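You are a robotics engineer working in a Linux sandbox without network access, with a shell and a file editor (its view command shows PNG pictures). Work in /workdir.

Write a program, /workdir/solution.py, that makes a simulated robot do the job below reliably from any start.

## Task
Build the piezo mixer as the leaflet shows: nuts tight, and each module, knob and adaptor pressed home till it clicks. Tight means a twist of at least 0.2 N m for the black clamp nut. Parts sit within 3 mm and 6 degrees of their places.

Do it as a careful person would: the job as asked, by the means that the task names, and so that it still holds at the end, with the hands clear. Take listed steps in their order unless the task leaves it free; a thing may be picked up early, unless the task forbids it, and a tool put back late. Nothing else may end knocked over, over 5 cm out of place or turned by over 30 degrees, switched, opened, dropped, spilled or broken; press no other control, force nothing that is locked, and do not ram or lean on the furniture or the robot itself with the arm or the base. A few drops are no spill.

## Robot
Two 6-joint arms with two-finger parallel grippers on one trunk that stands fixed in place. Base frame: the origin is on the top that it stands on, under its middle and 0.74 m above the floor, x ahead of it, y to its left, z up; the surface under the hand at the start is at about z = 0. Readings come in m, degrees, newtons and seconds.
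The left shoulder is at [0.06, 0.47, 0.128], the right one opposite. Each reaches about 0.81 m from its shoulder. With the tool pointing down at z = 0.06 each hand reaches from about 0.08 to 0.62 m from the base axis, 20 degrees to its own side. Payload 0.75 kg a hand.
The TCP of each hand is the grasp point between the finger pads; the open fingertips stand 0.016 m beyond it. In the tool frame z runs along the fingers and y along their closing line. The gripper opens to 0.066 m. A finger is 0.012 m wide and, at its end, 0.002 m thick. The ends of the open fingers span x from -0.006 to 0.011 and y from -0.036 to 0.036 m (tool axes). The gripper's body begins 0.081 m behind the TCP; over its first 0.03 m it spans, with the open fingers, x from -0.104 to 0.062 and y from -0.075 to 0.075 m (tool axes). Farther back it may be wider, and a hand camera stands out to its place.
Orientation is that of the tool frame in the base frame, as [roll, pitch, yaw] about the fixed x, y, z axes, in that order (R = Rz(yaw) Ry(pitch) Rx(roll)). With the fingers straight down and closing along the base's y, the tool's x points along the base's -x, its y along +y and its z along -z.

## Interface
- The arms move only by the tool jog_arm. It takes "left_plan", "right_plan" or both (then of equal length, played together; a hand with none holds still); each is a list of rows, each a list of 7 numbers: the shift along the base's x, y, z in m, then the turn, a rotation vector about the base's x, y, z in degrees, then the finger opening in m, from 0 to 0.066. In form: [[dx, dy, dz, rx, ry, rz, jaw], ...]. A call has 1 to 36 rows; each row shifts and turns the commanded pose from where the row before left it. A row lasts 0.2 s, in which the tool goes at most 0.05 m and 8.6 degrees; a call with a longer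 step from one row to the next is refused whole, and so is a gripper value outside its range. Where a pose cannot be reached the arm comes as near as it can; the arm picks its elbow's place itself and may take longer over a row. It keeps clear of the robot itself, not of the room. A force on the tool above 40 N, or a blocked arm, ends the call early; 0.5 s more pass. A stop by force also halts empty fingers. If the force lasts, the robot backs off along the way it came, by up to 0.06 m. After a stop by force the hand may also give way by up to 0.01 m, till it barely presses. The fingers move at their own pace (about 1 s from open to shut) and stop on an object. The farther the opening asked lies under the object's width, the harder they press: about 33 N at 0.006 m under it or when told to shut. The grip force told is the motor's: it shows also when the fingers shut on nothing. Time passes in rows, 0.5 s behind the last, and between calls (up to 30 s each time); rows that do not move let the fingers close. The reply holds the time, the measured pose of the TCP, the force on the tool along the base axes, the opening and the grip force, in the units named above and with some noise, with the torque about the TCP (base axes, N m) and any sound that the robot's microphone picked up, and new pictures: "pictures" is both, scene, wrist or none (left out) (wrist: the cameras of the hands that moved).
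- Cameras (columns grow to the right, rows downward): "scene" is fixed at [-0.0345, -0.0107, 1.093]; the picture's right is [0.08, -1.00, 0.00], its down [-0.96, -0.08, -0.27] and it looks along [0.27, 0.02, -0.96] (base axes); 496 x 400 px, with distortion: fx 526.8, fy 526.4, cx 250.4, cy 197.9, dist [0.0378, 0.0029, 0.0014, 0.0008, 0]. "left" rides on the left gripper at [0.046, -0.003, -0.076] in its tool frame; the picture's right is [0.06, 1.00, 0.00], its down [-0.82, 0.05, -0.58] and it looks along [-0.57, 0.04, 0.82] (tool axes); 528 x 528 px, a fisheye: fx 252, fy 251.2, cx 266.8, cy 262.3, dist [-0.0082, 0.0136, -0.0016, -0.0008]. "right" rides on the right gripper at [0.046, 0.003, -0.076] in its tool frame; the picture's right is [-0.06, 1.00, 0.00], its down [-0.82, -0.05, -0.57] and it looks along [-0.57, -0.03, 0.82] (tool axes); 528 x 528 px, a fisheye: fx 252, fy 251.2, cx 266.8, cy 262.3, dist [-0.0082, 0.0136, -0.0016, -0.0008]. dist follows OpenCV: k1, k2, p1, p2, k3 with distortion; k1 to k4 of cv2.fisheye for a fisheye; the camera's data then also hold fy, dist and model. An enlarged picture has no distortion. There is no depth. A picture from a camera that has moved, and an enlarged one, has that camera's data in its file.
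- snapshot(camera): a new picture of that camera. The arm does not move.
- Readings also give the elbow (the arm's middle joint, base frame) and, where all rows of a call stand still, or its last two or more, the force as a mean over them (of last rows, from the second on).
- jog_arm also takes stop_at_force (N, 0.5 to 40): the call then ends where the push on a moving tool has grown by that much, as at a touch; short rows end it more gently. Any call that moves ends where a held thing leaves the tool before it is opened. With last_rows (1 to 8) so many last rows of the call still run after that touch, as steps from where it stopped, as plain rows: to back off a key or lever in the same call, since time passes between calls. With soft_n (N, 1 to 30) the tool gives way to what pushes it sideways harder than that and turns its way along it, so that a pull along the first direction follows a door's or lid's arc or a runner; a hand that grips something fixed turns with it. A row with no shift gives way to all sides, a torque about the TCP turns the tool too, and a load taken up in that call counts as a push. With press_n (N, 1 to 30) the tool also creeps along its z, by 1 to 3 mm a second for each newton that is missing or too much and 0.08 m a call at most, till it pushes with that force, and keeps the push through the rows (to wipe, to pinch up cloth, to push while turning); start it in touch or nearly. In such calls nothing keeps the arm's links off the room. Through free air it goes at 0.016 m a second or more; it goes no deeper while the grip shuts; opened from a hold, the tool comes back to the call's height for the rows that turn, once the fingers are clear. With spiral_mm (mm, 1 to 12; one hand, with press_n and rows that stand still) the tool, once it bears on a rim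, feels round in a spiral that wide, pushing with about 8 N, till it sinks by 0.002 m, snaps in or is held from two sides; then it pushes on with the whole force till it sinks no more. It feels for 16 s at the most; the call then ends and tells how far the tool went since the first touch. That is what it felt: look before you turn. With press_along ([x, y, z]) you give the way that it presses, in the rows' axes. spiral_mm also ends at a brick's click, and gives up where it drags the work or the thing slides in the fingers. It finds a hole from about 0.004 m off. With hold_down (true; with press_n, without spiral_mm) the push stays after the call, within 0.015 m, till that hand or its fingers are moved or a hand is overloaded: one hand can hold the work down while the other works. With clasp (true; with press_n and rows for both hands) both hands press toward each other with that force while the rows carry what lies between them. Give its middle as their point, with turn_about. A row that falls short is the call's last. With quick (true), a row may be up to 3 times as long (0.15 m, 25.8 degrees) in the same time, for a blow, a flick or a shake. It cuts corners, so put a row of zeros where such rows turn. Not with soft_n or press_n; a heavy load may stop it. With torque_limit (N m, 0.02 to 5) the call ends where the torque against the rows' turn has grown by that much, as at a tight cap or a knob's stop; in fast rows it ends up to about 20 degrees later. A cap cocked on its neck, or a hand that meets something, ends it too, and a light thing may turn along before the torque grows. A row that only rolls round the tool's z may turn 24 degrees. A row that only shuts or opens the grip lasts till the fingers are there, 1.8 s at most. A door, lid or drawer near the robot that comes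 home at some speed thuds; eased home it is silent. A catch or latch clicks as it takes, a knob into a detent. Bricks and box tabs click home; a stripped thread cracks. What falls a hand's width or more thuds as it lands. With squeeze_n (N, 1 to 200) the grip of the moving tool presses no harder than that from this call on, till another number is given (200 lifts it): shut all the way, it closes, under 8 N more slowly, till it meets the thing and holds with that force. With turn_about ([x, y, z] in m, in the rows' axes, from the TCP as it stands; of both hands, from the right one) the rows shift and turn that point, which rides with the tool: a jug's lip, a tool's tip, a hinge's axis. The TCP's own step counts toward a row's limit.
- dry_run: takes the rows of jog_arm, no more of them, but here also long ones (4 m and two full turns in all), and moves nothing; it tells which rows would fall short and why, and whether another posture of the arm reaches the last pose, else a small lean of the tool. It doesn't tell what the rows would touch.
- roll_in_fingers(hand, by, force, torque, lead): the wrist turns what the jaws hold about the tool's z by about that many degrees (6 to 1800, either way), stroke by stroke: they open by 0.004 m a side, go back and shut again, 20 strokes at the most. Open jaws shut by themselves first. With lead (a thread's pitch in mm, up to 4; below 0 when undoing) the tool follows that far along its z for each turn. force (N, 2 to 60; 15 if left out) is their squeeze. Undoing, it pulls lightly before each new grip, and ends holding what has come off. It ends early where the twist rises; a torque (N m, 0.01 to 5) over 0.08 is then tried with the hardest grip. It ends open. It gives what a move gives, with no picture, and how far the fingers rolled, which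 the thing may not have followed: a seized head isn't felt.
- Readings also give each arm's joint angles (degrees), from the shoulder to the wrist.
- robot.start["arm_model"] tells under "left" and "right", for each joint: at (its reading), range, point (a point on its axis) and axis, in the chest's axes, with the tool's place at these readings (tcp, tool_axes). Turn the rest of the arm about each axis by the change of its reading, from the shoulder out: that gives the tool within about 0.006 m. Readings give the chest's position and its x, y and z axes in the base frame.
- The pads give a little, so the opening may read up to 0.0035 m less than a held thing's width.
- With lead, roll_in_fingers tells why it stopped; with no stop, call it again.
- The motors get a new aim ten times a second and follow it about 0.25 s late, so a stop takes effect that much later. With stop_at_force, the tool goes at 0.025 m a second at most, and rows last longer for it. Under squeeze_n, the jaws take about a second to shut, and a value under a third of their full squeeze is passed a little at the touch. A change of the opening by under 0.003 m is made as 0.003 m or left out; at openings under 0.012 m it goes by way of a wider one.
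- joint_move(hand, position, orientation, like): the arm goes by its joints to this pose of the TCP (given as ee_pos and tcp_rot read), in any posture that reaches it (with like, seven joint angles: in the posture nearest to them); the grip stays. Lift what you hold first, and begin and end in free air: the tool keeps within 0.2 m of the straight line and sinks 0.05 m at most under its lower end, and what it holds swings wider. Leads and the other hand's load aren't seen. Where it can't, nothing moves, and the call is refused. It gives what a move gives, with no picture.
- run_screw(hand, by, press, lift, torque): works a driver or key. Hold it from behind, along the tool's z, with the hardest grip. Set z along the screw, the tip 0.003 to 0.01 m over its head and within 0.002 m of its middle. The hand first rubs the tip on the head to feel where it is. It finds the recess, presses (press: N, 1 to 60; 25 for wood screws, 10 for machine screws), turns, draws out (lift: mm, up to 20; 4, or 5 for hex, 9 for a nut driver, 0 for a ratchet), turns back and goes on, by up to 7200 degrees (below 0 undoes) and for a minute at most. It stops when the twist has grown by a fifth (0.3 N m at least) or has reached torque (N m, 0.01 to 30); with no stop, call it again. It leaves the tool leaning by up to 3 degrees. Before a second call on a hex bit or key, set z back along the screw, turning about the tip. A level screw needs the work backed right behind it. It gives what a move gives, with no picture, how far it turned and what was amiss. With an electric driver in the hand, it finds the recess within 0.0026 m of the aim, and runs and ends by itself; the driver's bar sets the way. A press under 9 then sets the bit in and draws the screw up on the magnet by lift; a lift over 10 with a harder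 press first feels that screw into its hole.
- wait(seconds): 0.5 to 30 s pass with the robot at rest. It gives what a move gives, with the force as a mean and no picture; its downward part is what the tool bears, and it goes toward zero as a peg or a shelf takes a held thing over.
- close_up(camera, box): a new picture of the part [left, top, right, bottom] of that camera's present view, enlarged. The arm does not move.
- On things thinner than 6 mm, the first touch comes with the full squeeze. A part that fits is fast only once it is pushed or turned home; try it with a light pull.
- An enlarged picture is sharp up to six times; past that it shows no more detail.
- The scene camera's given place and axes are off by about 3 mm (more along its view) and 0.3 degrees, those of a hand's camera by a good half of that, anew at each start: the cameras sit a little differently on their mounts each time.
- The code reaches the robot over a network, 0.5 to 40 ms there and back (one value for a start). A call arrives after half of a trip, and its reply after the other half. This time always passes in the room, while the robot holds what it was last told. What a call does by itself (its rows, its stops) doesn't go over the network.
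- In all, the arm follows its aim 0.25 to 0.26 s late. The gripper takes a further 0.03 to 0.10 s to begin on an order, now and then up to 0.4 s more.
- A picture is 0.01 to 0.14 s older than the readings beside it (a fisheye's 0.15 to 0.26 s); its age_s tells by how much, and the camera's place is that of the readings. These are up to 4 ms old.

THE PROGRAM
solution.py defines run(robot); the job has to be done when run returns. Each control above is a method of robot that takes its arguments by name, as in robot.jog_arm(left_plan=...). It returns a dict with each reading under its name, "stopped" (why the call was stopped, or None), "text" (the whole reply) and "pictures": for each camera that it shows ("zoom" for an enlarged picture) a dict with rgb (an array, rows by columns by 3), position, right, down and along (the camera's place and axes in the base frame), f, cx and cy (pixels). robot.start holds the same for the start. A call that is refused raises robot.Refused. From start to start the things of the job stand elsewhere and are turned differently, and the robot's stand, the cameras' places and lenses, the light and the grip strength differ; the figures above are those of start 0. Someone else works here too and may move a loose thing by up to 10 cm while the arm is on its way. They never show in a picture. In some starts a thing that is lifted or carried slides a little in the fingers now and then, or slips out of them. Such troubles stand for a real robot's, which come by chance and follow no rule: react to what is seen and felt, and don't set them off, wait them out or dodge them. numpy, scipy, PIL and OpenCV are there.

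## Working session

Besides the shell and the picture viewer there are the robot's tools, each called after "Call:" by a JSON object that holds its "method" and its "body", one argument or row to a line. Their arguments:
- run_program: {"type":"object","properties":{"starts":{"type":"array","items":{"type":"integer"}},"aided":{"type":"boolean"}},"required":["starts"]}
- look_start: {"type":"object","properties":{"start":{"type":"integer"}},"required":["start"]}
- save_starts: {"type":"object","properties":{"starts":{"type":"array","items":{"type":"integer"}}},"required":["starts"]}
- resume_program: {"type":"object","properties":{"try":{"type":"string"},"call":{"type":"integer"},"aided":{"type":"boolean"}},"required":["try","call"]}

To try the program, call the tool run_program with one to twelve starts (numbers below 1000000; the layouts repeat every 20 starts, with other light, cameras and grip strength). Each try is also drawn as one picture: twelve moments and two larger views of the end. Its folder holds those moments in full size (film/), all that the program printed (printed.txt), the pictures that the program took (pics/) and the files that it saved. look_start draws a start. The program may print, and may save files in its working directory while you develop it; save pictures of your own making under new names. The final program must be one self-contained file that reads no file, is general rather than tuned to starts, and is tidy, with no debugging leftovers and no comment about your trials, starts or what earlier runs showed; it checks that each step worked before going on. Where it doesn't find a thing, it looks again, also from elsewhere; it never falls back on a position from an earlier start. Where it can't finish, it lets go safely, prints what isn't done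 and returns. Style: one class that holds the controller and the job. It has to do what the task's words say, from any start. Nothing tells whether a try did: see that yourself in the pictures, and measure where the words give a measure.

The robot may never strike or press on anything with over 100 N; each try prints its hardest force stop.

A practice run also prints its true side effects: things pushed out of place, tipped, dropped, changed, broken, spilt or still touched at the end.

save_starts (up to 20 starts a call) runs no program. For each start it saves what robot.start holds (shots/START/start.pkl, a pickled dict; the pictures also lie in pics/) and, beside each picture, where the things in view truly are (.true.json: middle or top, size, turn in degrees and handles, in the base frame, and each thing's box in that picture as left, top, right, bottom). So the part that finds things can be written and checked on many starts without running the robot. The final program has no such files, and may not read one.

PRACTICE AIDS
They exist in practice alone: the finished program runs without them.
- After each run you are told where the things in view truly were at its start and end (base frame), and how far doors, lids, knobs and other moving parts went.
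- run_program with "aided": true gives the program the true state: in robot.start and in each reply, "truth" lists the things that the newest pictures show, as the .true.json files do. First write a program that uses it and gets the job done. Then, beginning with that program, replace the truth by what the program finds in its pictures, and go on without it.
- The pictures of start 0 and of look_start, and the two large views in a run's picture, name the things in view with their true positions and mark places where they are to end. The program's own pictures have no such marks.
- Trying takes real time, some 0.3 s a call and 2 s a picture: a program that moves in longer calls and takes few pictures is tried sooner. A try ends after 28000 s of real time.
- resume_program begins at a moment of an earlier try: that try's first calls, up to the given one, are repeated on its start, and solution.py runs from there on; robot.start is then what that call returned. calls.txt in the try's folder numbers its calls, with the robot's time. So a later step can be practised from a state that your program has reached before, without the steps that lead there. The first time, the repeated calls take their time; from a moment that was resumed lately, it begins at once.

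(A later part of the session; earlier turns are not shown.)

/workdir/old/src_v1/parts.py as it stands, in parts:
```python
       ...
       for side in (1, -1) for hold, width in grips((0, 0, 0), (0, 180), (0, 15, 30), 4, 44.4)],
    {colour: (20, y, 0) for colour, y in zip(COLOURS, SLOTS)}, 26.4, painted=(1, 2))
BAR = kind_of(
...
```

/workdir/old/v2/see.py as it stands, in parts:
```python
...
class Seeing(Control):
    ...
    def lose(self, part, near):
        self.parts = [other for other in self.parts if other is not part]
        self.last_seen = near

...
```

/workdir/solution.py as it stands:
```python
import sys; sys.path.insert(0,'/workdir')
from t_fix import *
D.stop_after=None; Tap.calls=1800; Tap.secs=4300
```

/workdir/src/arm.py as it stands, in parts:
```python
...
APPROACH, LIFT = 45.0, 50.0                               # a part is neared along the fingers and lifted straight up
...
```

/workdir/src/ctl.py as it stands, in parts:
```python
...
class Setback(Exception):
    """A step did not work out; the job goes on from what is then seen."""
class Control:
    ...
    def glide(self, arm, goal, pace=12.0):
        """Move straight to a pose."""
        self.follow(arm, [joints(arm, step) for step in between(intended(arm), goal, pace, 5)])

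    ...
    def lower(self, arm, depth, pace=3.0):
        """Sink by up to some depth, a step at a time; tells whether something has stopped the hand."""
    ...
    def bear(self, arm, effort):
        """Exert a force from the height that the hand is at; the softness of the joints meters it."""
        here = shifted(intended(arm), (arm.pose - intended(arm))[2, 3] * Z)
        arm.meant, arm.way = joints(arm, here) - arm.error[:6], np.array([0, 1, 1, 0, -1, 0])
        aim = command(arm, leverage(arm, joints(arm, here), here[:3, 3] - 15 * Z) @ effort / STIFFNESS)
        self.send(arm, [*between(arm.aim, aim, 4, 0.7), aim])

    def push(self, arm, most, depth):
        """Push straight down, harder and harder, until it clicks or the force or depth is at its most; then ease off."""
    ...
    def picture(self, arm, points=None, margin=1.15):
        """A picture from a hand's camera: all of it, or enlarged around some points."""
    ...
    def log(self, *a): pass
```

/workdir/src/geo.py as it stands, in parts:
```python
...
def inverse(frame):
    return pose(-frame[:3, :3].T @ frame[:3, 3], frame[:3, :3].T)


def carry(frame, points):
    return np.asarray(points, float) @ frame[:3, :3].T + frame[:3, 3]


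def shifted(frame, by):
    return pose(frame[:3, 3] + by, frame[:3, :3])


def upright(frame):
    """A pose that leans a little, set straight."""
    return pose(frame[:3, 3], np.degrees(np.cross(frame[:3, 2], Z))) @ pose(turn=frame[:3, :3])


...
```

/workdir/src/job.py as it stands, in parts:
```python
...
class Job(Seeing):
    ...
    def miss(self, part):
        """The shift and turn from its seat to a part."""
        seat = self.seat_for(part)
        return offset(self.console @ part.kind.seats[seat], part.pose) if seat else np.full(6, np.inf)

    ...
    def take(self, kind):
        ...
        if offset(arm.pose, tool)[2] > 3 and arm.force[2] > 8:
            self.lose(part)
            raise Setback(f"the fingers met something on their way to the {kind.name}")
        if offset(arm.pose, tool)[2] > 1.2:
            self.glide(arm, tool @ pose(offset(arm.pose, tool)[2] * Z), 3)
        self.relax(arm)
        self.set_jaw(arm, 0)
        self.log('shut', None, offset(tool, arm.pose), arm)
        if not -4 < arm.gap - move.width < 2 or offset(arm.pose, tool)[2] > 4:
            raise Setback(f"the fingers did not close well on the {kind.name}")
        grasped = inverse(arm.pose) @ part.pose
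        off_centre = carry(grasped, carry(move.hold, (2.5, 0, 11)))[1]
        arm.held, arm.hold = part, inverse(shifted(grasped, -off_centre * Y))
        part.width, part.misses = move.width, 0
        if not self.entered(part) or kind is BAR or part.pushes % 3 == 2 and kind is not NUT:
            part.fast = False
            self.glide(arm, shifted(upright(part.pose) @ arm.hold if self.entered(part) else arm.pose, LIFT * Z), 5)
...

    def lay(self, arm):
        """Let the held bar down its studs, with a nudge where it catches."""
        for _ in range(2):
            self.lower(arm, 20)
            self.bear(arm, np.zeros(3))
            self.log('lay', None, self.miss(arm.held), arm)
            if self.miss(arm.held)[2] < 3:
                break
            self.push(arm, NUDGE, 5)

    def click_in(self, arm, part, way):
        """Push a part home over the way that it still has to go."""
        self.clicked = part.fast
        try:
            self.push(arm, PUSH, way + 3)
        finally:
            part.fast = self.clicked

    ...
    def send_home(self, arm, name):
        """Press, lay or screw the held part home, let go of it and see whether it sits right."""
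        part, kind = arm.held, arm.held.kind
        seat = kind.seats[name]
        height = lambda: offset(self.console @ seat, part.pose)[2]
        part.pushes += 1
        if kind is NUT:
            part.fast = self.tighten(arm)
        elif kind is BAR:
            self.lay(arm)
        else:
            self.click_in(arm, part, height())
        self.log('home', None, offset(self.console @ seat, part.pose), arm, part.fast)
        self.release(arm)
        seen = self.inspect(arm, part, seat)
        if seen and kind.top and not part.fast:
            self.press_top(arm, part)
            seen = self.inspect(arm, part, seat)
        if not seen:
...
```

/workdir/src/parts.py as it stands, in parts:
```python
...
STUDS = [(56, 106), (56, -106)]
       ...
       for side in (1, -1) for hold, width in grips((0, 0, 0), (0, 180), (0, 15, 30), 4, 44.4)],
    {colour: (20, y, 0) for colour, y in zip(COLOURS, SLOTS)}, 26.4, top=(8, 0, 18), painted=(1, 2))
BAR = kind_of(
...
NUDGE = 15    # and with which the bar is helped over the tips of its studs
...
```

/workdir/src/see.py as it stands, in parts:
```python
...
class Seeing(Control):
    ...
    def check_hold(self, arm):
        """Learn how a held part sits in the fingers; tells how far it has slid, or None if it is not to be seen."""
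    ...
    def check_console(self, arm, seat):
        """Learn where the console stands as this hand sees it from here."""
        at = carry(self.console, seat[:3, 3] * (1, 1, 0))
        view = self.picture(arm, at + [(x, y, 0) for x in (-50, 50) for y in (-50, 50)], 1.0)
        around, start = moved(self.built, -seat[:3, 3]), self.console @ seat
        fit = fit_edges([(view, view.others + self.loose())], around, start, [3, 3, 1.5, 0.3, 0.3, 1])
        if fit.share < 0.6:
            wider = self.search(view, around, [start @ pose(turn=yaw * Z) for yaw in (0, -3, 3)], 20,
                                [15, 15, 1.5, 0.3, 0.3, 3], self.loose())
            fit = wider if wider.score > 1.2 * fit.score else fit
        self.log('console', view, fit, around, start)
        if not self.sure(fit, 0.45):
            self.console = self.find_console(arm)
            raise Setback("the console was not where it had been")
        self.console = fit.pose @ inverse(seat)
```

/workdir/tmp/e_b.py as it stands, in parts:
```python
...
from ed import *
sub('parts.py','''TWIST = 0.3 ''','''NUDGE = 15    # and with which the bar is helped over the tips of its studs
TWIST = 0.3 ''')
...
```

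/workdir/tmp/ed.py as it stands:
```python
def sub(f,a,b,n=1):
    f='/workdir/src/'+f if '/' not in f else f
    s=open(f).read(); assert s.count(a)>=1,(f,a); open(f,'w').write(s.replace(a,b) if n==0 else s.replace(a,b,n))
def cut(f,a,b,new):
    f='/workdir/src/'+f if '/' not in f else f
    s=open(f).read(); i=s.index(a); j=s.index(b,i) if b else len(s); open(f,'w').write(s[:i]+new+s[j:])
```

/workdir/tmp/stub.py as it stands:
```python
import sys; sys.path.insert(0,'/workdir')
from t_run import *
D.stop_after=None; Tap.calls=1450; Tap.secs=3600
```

View /workdir/tmp/m.png

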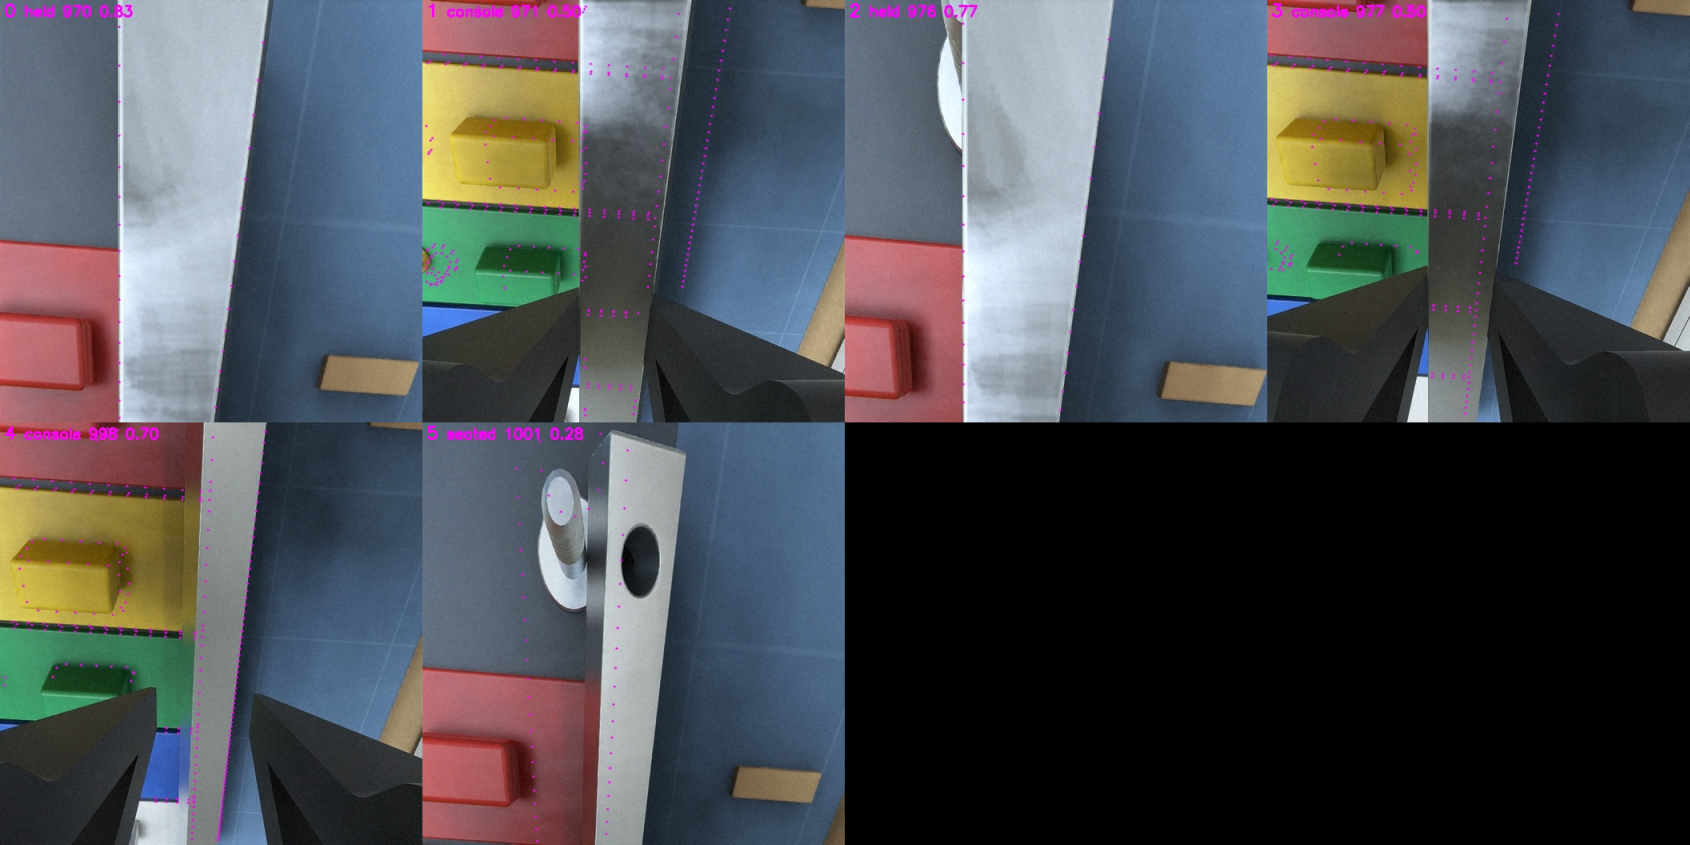

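```bash
cd /workdir && cat > tmp/barstat.py <<'E'
import sys,glob,re,numpy as np
for run in sys.argv[1:]:
    mid=[];near=[];con={};seated=[]
    for f in sorted(glob.glob(f'/workdir/runs/{run}_*/log.txt')):
        kind=None
        for l in open(f):
            m=re.match(r'\[\d+\] move (.*?) (left|right) ',l)
            if m: kind=m.group(1).split()[-1]
            m=re.match(r'\[\d+\] middle +([\d.]+)/(\d+) \[ *(\S+) +(\S+) +([\d.]+)',l)
            if m and float(m.group(5))<32: mid.append(float(m.group(1)))
            m=re.match(r'\[\d+\] near locking bar ([\d.]+)/(\d+)',l)
            if m: near.append(float(m.group(1)))
            m=re.match(r'\[\d+\] seated locking bar ([\d.]+)/(\d+)',l)
            if m: seated.append(float(m.group(1)))
            m=re.match(r'\[\d+\] console ([\d.]+) \[(.*)\]',l)
            if m: con.setdefault(kind,[]).append([float(m.group(1))]+[float(x) for x in m.group(2).split()])
    print(run,'middle',np.sort(mid)); print(' near',np.sort(near)); print(' seated',np.sort(seated))
    for k,v in con.items():
        v=np.array(v); print(' ',k,len(v),'share',np.percentile(v[:,0],[0,5,50,95]).round(2),'|dx|',np.percentile(abs(v[:,1]),[50,95,100]).round(1),'|dy|',np.percentile(abs(v[:,2]),[50,95,100]).round(1))
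E
python tmp/barstat.py 039 044; cat tmp/ed.py; cat src/arm.py | sed -n 1,138p
```

```text
039 middle [0.7  0.74 0.74 0.75 0.75 0.77 0.81 0.82 0.89 0.89 0.89 0.9 ]
 near [0.8  0.82 0.83 0.83 0.85 0.86 0.86 0.86 0.86 0.86 0.86 0.87 0.91]
 seated [0.77 0.84 0.85 0.86 0.87 0.88 0.88 0.89 0.9  0.91 0.92 0.92]
  module 180 share [0.65 0.71 0.81 0.92] |dx| [0.2 0.7 1.7] |dy| [0.2 0.5 1. ]
  bar 36 share [0.51 0.53 0.6  0.66] |dx| [0.2 0.6 0.7] |dy| [0.2 0.7 0.9]
  nut 74 share [0.57 0.62 0.7  0.77] |dx| [0.2 0.9 1.6] |dy| [0.2 0.7 1.6]
  knob 184 share [0.54 0.61 0.69 0.77] |dx| [0.2 0.7 1.9] |dy| [0.2 0.6 1.3]
  adaptor 144 share [0.61 0.65 0.7  0.76] |dx| [0.2 0.6 1.8] |dy| [0.1 0.5 0.7]
044 middle [0.66 0.67 0.67 0.7  0.7  0.71 0.73 0.73 0.74 0.76 0.77 0.79 0.82 0.9 ]
 near [0.6  0.8  0.81 0.82 0.83 0.84 0.84 0.84 0.85 0.85 0.85 0.85 0.87]
 seated [0.26 0.37 0.85 0.87 0.87 0.87 0.87 0.87 0.88 0.89 0.9  0.91 0.92]
  module 184 share [0.68 0.71 0.81 0.94] |dx| [0.2 0.9 1.5] |dy| [0.2 0.6 0.8]
  bar 38 share [0.49 0.56 0.63 0.71] |dx| [0.2 0.6 0.7] |dy| [0.2 0.5 0.7]
  nut 79 share [0.4  0.56 0.68 0.78] |dx| [0.3 1.1 1.6] |dy| [0.3 0.9 1.4]
  knob 169 share [0.55 0.63 0.69 0.77] |dx| [0.2 0.7 1.7] |dy| [0.1 0.6 1.1]
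  adaptor 136 share [0.59 0.6  0.7  0.76] |dx| [0.2 0.8 1.1] |dy| [0.2 0.7 1.4]
def sub(f,a,b,n=1):
    f='/workdir/src/'+f if '/' not in f else f
    s=open(f).read(); assert s.count(a)>=1,(f,a); open(f,'w').write(s.replace(a,b) if n==0 else s.replace(a,b,n))
def cut(f,a,b,new):
    f='/workdir/src/'+f if '/' not in f else f
    s=open(f).read(); i=s.index(a); j=s.index(b,i) if b else len(s); open(f,'w').write(s[:i]+new+s[j:])
from geo import *
#--
# ---------------------------------------------------------------- arms

STIFFNESS = np.array([3.15, 4.9, 6.9, 1.09, 3.4, 0.6])     # N m for each degree that a joint is held back
FINEST = np.array([0.08, 0.2, 0.12, 0.15, 0.15, 0.2])      # joint steps too small to be worth turning back for
RUN_UP = np.array([0.3, -0.7, -0.8, -0.6, 1.2, 0.4])       # joint steps back to where a fine move sets out from
STRIDE = np.array([2, 2, 1.5, 1, 1, 1]) / 6.5              # rows of a call for each degree of a joint
OPEN, SPARES = 66.0, (14, 10, 7)                          # the jaws' widest, and their play around a part
PLAY = (4, 0.7, 4, 0.5, 8, 0.5)                           # how a held part may shift and turn along the tool's axes
APPROACH, LIFT = 45.0, 50.0                               # a part is neared along the fingers and lifted straight up


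def read_pose(reply, side):
    turn = Rotation.from_euler("xyz", reply[side + "_tcp_rot"], degrees=True).as_matrix()
    return pose(1000 * np.array(reply[side + "_ee_pos"]), turn)


def arm_of(start, side):
    """The build and the state of one arm."""
    model = start["arm_model"][side]
    points = 1000 * np.array(model["point"])
    upper, ranges = points[3] - points[1], np.delete(np.array(model["range"]), 2, axis=0)
    lens = view_of(start["pictures"][side])
    read = read_pose(start, side)
    out = np.cross(model["axis"][1], Z)
    arm = SimpleNamespace(
        side=side, sign=1 if side == "left" else -1,
        shoulder=points[1] + 1000 * np.array(start["chest position"]),
        lengths=np.linalg.norm([upper, points[5] - points[3], 1000 * np.array(model["tcp"]) - points[5]], axis=1),
        crook=np.degrees(np.arctan2(upper @ out, upper[2])) - model["at"][1],
        low=np.maximum(ranges[:, 0] + 6, [-180, -180, 20, -120, 18, -180]), high=ranges[:, 1] - 6,
        lens=lens, mount=inverse(read) @ lens.pose,
        error=np.zeros(12), fixes=[], read=read, pose=read,
        jaw=OPEN, gap=OPEN, force=np.zeros(3), twist=0.0, held=None, hold=None, parked=False)
    rebase(arm)
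    return arm


def rebase(arm):
    """Take the commanded pose to be the one that holds the arm where it is."""
    arm.aim, arm.meant, arm.way, arm.bias = arm.read, joints(arm, arm.read), np.zeros(6), np.zeros(6)
    arm.bias = shortfall(command(arm), arm.read)


def links(arm, q):
    """The frames at the shoulder, the elbow, the wrist and the TCP for joint angles q."""
    shoulder = pose(arm.shoulder, q[0] * Z)
    elbow = shoulder @ pose(turn=(q[1] + arm.crook) * Y) @ pose(arm.lengths[0] * Z, (q[2] - arm.crook) * Y)
    wrist = elbow @ pose(arm.lengths[1] * Z, q[3] * Z)
    return shoulder, elbow, wrist, wrist @ pose(turn=q[4] * Y) @ pose(arm.lengths[2] * Z, q[5] * Z)


def joints(arm, tool):
    """Joint angles for a pose of the TCP, or an array of poses; beyond its reach the arm is taken as stretched."""
    upper, fore, hand = arm.lengths
    x, y, z = np.moveaxis(tool[..., :3, 3] - hand * tool[..., :3, 2] - arm.shoulder, -1, 0)
    swing = np.arctan2(y, x)
    bend = np.arccos(np.clip((x * x + y * y + z * z - upper ** 2 - fore ** 2) / (2 * upper * fore), -1, 1))
    lean = np.arctan2(np.hypot(x, y), z) - np.arctan2(fore * np.sin(bend), upper + fore * np.cos(bend))
    tx, ty, up = np.moveaxis(tool[..., :3, :3], (-2, -1), (0, 1))
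    out, side = np.cos(swing) * tx + np.sin(swing) * ty, np.cos(swing) * ty - np.sin(swing) * tx
    down = np.cos(lean + bend) * out - np.sin(lean + bend) * up
    ahead = np.sin(lean + bend) * out + np.cos(lean + bend) * up
    wrist = np.arctan2(side[2], down[2]), np.arccos(np.clip(ahead[2], -1, 1)), np.arctan2(ahead[1], -ahead[0])
    return np.degrees(np.stack([swing, lean, bend, *wrist], axis=-1)) + arm.crook * np.array([0, -1, 1, 0, 0, 0])


def command(arm, lead=0):
    """The commanded pose under which the soft joints come to the angles that they are meant to have.

    They sag under the arm's weight, and friction holds each one back from the way that it last went.
    """
    upper, fore = np.sin(np.radians(arm.meant[1] + np.array([arm.crook, arm.meant[2]])))
    weight = upper + 0.55 * fore
    sag = np.array([0, 0.2 + 1.05 * weight, 0.7 * fore - 0.3, 0, 0, 0])
    friction = np.array([0.15, 0.48 + 0.62 * weight, 0.4, 0.13, 0.16, 0.13])
    return shifted(links(arm, arm.meant - sag + arm.way * friction + lead)[3] @ pose(turn=arm.bias[3:]), arm.bias[:3])


def shortfall(have, want):
    """What a pose lacks of another: a shift along the base's axes and a turn about its own."""
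    return np.r_[(want - have)[:3, 3], offset(have, want)[3:]]


def intended(arm):
    """Where the TCP would truly be if the joints had done as they were meant to."""
    return links(arm, arm.meant + arm.error[:6])[3]


def leverage(arm, q, point):
    """The joints' torques (N m) for each newton along x, y and z at a point that rides with the tool."""
    local = carry(inverse(links(arm, q)[3]), point)
    return np.array([carry(links(arm, q + nudge)[3], local) - point for nudge in 0.01 * np.eye(6)]) / np.radians(10)


def true_pose(arm, read, error):
    return links(arm, joints(arm, read) + error[:6])[3]


def true_camera(arm, read, camera, error):
    """Where a hand's camera truly is, given the joints' offsets and the error of its mount."""
    return true_pose(arm, read, error) @ pose(error[6:9], error[9:]) @ inverse(read) @ camera


def slack(arm, tool):
    """How far, in degrees, the joints stay inside their working range at a pose; negative if out of it."""
    q = joints(arm, tool)
    return np.minimum(q - arm.low, arm.high - q).min(axis=-1)


def tilt_of(tool):
    """How far the fingers are from pointing straight down."""
    return np.degrees(np.arccos(np.clip(-tool[..., 2, 2], -1, 1)))


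def strain(arm, tools):
    """How awkward it is to work at each of some poses, coming and going included; infinite if out of reach."""
    least = np.min([slack(arm, t) for t in (tools, tools @ pose(-APPROACH * Z), pose(LIFT * Z) @ tools)], axis=0)
    cost = (np.maximum(15 - least, 0) / 5) ** 2 + (tilt_of(tools) / 40) ** 2 + (joints(arm, tools)[..., 5] / 150) ** 2
    return np.where((least > 1) & (tilt_of(tools) < 56) & (np.abs(tools[..., 2, 1]) < 0.7), cost, np.inf)


def cramp_of(room):
    """How awkward it is to work with so little room."""
    return np.where(room > -10, (np.maximum(7 - room, 0) / 2.5) ** 2 + 25 * np.maximum(-room, 0), np.inf)


def hand_pose(at, yaw=0.0, lean=0.0):
    """Fingers down at a point. At yaw 0 they close along y; lean turns them about their closing line."""
    return pose(at, yaw * Z) @ pose(turn=(180 + lean) * Y)


def between(start, end, pace, swing):
    """Poses on the straight way from one to another, at most a pace and a swing apart."""
    way = shortfall(start, end)
    count = int(max(np.linalg.norm(way[:3]) / pace, np.linalg.norm(way[3:]) / swing)) + 1
    return [shifted(start @ pose(turn=t * way[3:]), t * way[:3]) for t in np.arange(1, count + 1) / count]
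```

```bash
cd /workdir && for r in 038 039 043 044 045; do echo "run $r"; grep -H "slipped out" runs/${r}_*/log.txt runs/${r}_*/printed.txt 2>/dev/null | sed -E 's/runs\/[0-9]+_start([0-9]+)\/([a-z]+).txt:Trying again: the (.*) slipped.*/\1 \2 \3/' | sort | uniq -c | grep -v " printed" ; done; grep -c "slipped out" runs/043_*/printed.txt | grep -v ":0"; cat tmp/slide.py; python tmp/slide.py 039 044 | tail -40
```

```text
run 038
      1 207 log clamp nut
      1 208 log clamp nut
      1 218 log locking bar
      2 218 log module
run 039
      2 232 log module
      1 236 log module
run 043
run 044
      1 313 log adaptor
      1 314 log clamp nut
      1 318 log module
run 045
      1 338 log module
      1 343 log module
runs/043_start301/printed.txt:1
runs/043_start307/printed.txt:2
import sys,glob,re
for run in sys.argv[1:]:
  for d in sorted(glob.glob(f'/workdir/runs/{run}_*')):
    try: L=open(d+'/log.txt').read().split('\n')
    except: continue
    out={'module':[],'knob':[],'adaptor':[]}; eff=None; sp=''
    for l in L:
        l=re.sub(r'\s+',' ',l)
        if '] spiral' in l: sp='s'
        if '] eased' in l: eff=-float(re.search(r'eased \[(.*?)\]',l).group(1).split()[2])
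        m=re.match(r'\[\d+\] seated (.*?) \d\.\d\d/',l)
        if m:
            k=m.group(1).split()[-1]
            if k in out: out[k].append(f"{float(re.findall(r'\[(.*?)\]',l)[2].split()[2]):.0f}{sp}")
            sp=''
    print(d.split('/')[-1][-3:],' | '.join(k[0]+' '+' '.join(v) for k,v in out.items()))
220 m 0 2 1 0 -2 | k 0 0 1 0 1 | a 7 3 4 6
221 m 0 1 0 0 -2s | k 1 1 -2 1 1 | a 4 5 6 3
223 m 0 1s 2 3s 1 | k 2s 0 0s -1 0 | a 4 4 4 6
224 m 0 -0 -0 0 -0 | k 0 -0 0 -0 0s | a 3 3 2 4
228 m 3 1 -0 1 0 | k 0 1 3 1 1 | a 5 4 7 3
229 m 1 0 0 -0 0 | k 0s 0 0 0s 7s 0 | a 5 5 4 5
230 m -0 2s 0 0 0 | k 1 -0 1 1s 0s | a 2 6 3 2
232 m 1 1 1 -2 0 | k 1s 1 0 1s 1s | a 4 3 3 5
234 m -0 -0 -0 0 0 | k 1 0s 0 1 1 | a 2 3 4 1
236 m 0 -2s 0 1 -1 | k 1s 1 1 3s 1s | a 4 12 6 4
237 m 0 1 -1 1 -0 | k 0 1 6s 1 1 | a 6 12 8 5
238 m 0 2 1 1 1 | k 2s 1 1 1 1 | a 7 6 5 6
312 m 1 0 0 -0 0 | k 1 0 0 1 -0 | a 3 5 7 10s
313 m 0 1 0 0 -21s 1 | k 0s 2s 0 7s 1s 0s | a 11 5 5
314 m 0 1 2 0 1 | k  | a 
315 m -0 -0 0 0 1 | k 0s 1 0 1 1s | a 1 3 2 1
316 m 0 1 0 0 -0 | k 0 -0 0 -0 1 | a 3 3 5 3
317 m 1 0 -0 2 1 | k 1 0 1 1 2s | a 4 3 3 6
318 m 1 -0 1s 0 0 | k 0 -0 -0 2s 1 | a 4 6 6 6
319 m 0 0 1 1 0 | k 1 0 0 0 2 | a 8 5 6 3
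332 m 1 0 -1s 1 1 | k 1s 1 0 1s 2s | a 14 12 7 6
334 m 0 0 1 1 0 | k 0s 1s 1s 0 1s | a 5 6 2 5
338 m 1 1 0 2 -0s | k 1 1 1 2s 2s | a 13 6 6 17 4
339 m -0 0 0 0 0 | k 1s -0s 1s 0 0s | a 4 3 6 5
```

```bash
cd /workdir && cat > tmp/e9.py <<'E'
import sys; sys.path.insert(0,'/workdir/tmp')
from ed import *
sub('parts.py','26.4, top=(8, 0, 18), painted','26.4, painted')
sub('see.py','''        at = carry(self.console, seat[:3, 3] * (1, 1, 0))
        view = self.picture(arm, at + [(x, y, 0)''','''        at = carry(self.console, (min(seat[0, 3], 25), seat[1, 3], 0))
        view = self.picture(arm, at + [(x, y, 0)''')
cut('job.py','    def lay(self, arm):','    def click_in','''    def lay(self, arm, seat):
        """Let the held bar down its studs, with a nudge where it catches; lift it off again if it has missed one."""
        bar = arm.held
        for _ in range(2):
            self.lower(arm, 20)
            self.bear(arm, np.zeros(3))
            self.log('lay', None, self.miss(bar), arm)
            if self.miss(bar)[2] < 3:
                break
            self.push(arm, NUDGE, 5)
        self.check_hold(arm)
        self.check_console(arm, seat)
        holes = np.array([(0, y, 0) for _, y in STUDS])
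        astray = np.abs(carry(inverse(self.console @ seat) @ bar.pose, holes)) - np.abs(holes)
        self.log('holes', None, astray.ravel())
        if np.abs(astray).max() > 3.5:
            bar.misses += 1
            self.glide(arm, shifted(upright(bar.pose) @ arm.hold, LIFT * Z), 5)
            raise Setback("the locking bar did not go down on its studs")

''')
sub('job.py','self.lay(arm)\n','self.lay(arm, seat)\n')
sub('job.py','''        if not -4 < arm.gap - move.width < 2 or''','''        if arm.gap < move.width - 4:
            self.lose(part)
        if not -4 < arm.gap - move.width < 2 or''')
E
python tmp/e9.py; grep -n "def upright" -A6 src/geo.py; sed -n 1,200p src/geo.py
```

```text
41:def upright(frame):
42-    """A pose that leans a little, set straight."""
43-    return pose(frame[:3, 3], np.degrees(np.cross(frame[:3, 2], Z))) @ pose(turn=frame[:3, :3])
44-
45-
46-def turn_of(frame):
47-    return Rotation.from_matrix(frame[:3, :3]).as_rotvec(degrees=True)
import functools
import itertools
from types import SimpleNamespace

import cv2
import numpy as np
from scipy.optimize import least_squares
from scipy.spatial.transform import Rotation

# ---------------------------------------------------------------- poses
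# Lengths are in mm and angles in degrees; a pose is a 4 x 4 matrix.

X, Y, Z = np.eye(3)


def unit(v):
    return v / np.maximum(np.linalg.norm(v, axis=-1, keepdims=True), 1e-12)


def pose(at=(0, 0, 0), turn=(0, 0, 0)):
    """The pose at a point, turned by a rotation vector or a rotation matrix."""
    result = np.eye(4)
    turn = np.asarray(turn, float)
    result[:3, :3] = turn if turn.ndim == 2 else cv2.Rodrigues(np.radians(turn))[0]
    result[:3, 3] = at
    return result


def inverse(frame):
    return pose(-frame[:3, :3].T @ frame[:3, 3], frame[:3, :3].T)


def carry(frame, points):
    return np.asarray(points, float) @ frame[:3, :3].T + frame[:3, 3]


def shifted(frame, by):
    return pose(frame[:3, 3] + by, frame[:3, :3])


def upright(frame):
    """A pose that leans a little, set straight."""
    return pose(frame[:3, 3], np.degrees(np.cross(frame[:3, 2], Z))) @ pose(turn=frame[:3, :3])


def turn_of(frame):
    return Rotation.from_matrix(frame[:3, :3]).as_rotvec(degrees=True)


def offset(start, end):
    """Shift and turn from one pose to another, in the axes of the first."""
    step = inverse(start) @ end
    return np.r_[step[:3, 3], turn_of(step)]


def angle_between(a, b):
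    return np.degrees(np.arccos(np.clip(unit(a) @ unit(b), -1, 1)))


def heading(v):
    return np.degrees(np.arctan2(v[1], v[0]))


def wrapped(angle):
    return (angle + 180) % 360 - 180


# ---------------------------------------------------------------- cameras

def view_of(picture):
    """A picture with its lens and its camera's pose as the robot reads it."""
    axes = np.column_stack([picture["right"], picture["down"], picture["along"]])
    u, _, vt = np.linalg.svd(axes)
    return SimpleNamespace(
        rgb=picture["rgb"],
        soft=cv2.GaussianBlur(picture["rgb"].astype(np.float32), (0, 0), 0.9),
        size=np.array(picture["rgb"].shape[1::-1]),
        focal=np.array([picture["f"], picture.get("fy", picture["f"])]),
        centre=np.array([picture["cx"], picture["cy"]]),
        dist=list(picture["dist"]) if picture.get("model") == "fisheye" else None,
        pose=pose(1000 * np.asarray(picture["position"]), u @ vt),
        ridges={})


def project(view, points):
    """Pixels of points given in the camera's frame."""
    flat, depth = points[:, :2], points[:, 2:]
    if view.dist:
        radius = np.maximum(np.linalg.norm(flat, axis=1, keepdims=True), 1e-9)
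        theta = np.arctan2(radius, depth)
        flat = flat / radius * theta * np.polyval([*view.dist[::-1], 1], np.minimum(theta, 1.3) ** 2)
    else:
        flat = flat / np.maximum(depth, 1e-3)
    return flat * view.focal + view.centre


def rays(view, pixels):
    """Unit directions, in the camera's frame, of pixels."""
    aim = np.asarray(pixels, float).reshape(-1, 2)
    flat = (aim - view.centre) / view.focal
    if not view.dist:
        return unit(np.column_stack([flat, np.ones(len(flat))]))
    for _ in range(4):
        theta = np.linalg.norm(flat, axis=1, keepdims=True)
        result = np.hstack([flat * np.sinc(theta / np.pi), np.cos(theta)])
        flat = flat + (aim - project(view, result)) / view.focal
    return result


def in_picture(view, pixels, margin=4):
    inside = np.all((pixels > margin) & (pixels < view.size - 1 - margin), axis=1)
    if view.dist:
        inside &= np.linalg.norm((pixels - view.centre) / view.focal, axis=1) < 1.04
    return inside


def sample(image, pixels):
    """Interpolated values of an image at an array of pixels."""
    grid = pixels.reshape(len(pixels), -1, 2).astype(np.float32)
    values = cv2.remap(image, grid, None, cv2.INTER_LINEAR, borderMode=cv2.BORDER_REPLICATE)
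    return values.reshape(pixels.shape[:-1] + image.shape[2:])


# ---------------------------------------------------------------- shapes

def line_points(a, b, step):
    a, b = np.array(a, float), np.array(b, float)
    count = max(1, round(np.linalg.norm(b - a) / step))
    return np.hstack([a + np.outer((np.arange(count) + 0.5) / count, b - a), np.tile(unit(b - a), (count, 1))])


def frame_points(x0, x1, y0, y1, z, step):
    corners = [(x0, y0, z), (x1, y0, z), (x1, y1, z), (x0, y1, z)]
    return np.vstack([line_points(corners[i - 1], corners[i], step) for i in range(4)])


def ring_points(x, y, radius, z, step):
    angles = np.linspace(0, 2 * np.pi, max(10, round(2 * np.pi * radius / step)), endpoint=False)
    c, s, zero = np.cos(angles), np.sin(angles), np.zeros(len(angles))
    return np.column_stack([x + radius * c, y + radius * s, z + zero, -s, c, zero])


def shape(step, boxes=(), rods=(), frames=(), rings=()):
    """A solid of boxes (x0, x1, y0, y1, z0, z1) and upright rods (x, y, radius, z0, z1).

    Its edges, and the frames and rings drawn on it, are sampled as points with tangents.
    """
    edges = [frame_points(*frame, step) for frame in frames] + [ring_points(*ring, step) for ring in rings]
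    for x0, x1, y0, y1, z0, z1 in boxes:
        edges += [frame_points(x0, x1, y0, y1, z, step) for z in (z0, z1)]
        edges += [line_points((x, y, z0), (x, y, z1), step) for x in (x0, x1) for y in (y0, y1)]
    for x, y, radius, z0, z1 in rods:
        edges += [ring_points(x, y, radius, z, step) for z in (z0, z1)]
    return solid_of(step, np.array(boxes, float).reshape(-1, 3, 2), list(rods), np.vstack(edges))


def solid_of(step, boxes, rods, edges):
    low, high = edges[:, :3].min(axis=0), edges[:, :3].max(axis=0)
    return SimpleNamespace(step=step, boxes=boxes, rods=rods, edges=edges,
                           low=low, high=high, middle=(low + high) / 2, radius=np.linalg.norm(high - low) / 2)


def moved(solid, by):
    rods = [rod + np.array([by[0], by[1], 0, by[2], by[2]]) for rod in solid.rods]
    return solid_of(solid.step, solid.boxes + by[:, None], rods, solid.edges + np.r_[by, 0, 0, 0])


def joined(first, second):
    return solid_of(first.step, np.vstack([first.boxes, second.boxes]), first.rods + second.rods,
                    np.vstack([first.edges, second.edges]))


def distance(solid, points):
    """How far each point, given in a shape's frame, lies outside it; negative inside."""
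    beyond = [np.abs(points - box.mean(axis=1)) - (box[:, 1] - box[:, 0]) / 2 for box in solid.boxes]
    beyond += [np.column_stack([np.hypot(points[:, 0] - x, points[:, 1] - y) - radius,
                                np.abs(points[:, 2] - (z0 + z1) / 2) - (z1 - z0) / 2])
               for x, y, radius, z0, z1 in solid.rods]
    return np.min([np.linalg.norm(np.maximum(b, 0), axis=1) + np.minimum(b.max(axis=1), 0) for b in beyond], axis=0)


def clearance(balls, things, least=30.0):
    """The smallest gap between balls (x, y, z, radius) and (shape, pose) pairs, if it is under the least so far."""
    for solid, frame in things:
        points = (balls[:, :3] - frame[:3, 3]) @ frame[:3, :3]
        near = np.maximum(solid.low - points, points - solid.high).max(axis=1) - balls[:, 3] < max(least, 0)
        if near.any():
            least = min(least, (distance(solid, points[near]) - balls[near, 3]).min())
    return least


def cast(solid, eye, directions, shrink=0.0):
    """For each piece of a shape and each ray from the eye: how many direction lengths away it is hit."""
    d = np.where(np.abs(directions) < 1e-9, 1e-9, directions)
    hits = []
    for box in solid.boxes:
        a, b = (box[:, 0] + shrink - eye) / d, (box[:, 1] - shrink - eye) / d
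        near, far = np.minimum(a, b).max(axis=1), np.maximum(a, b).min(axis=1)
        hits.append(np.where((near < far) & (near > 0), near, np.inf))
    for x, y, radius, z0, z1 in solid.rods:
```

```bash
cd /workdir && cp tmp/stub.py solution.py && python -c "import solution"
```

```text
(no output)
```

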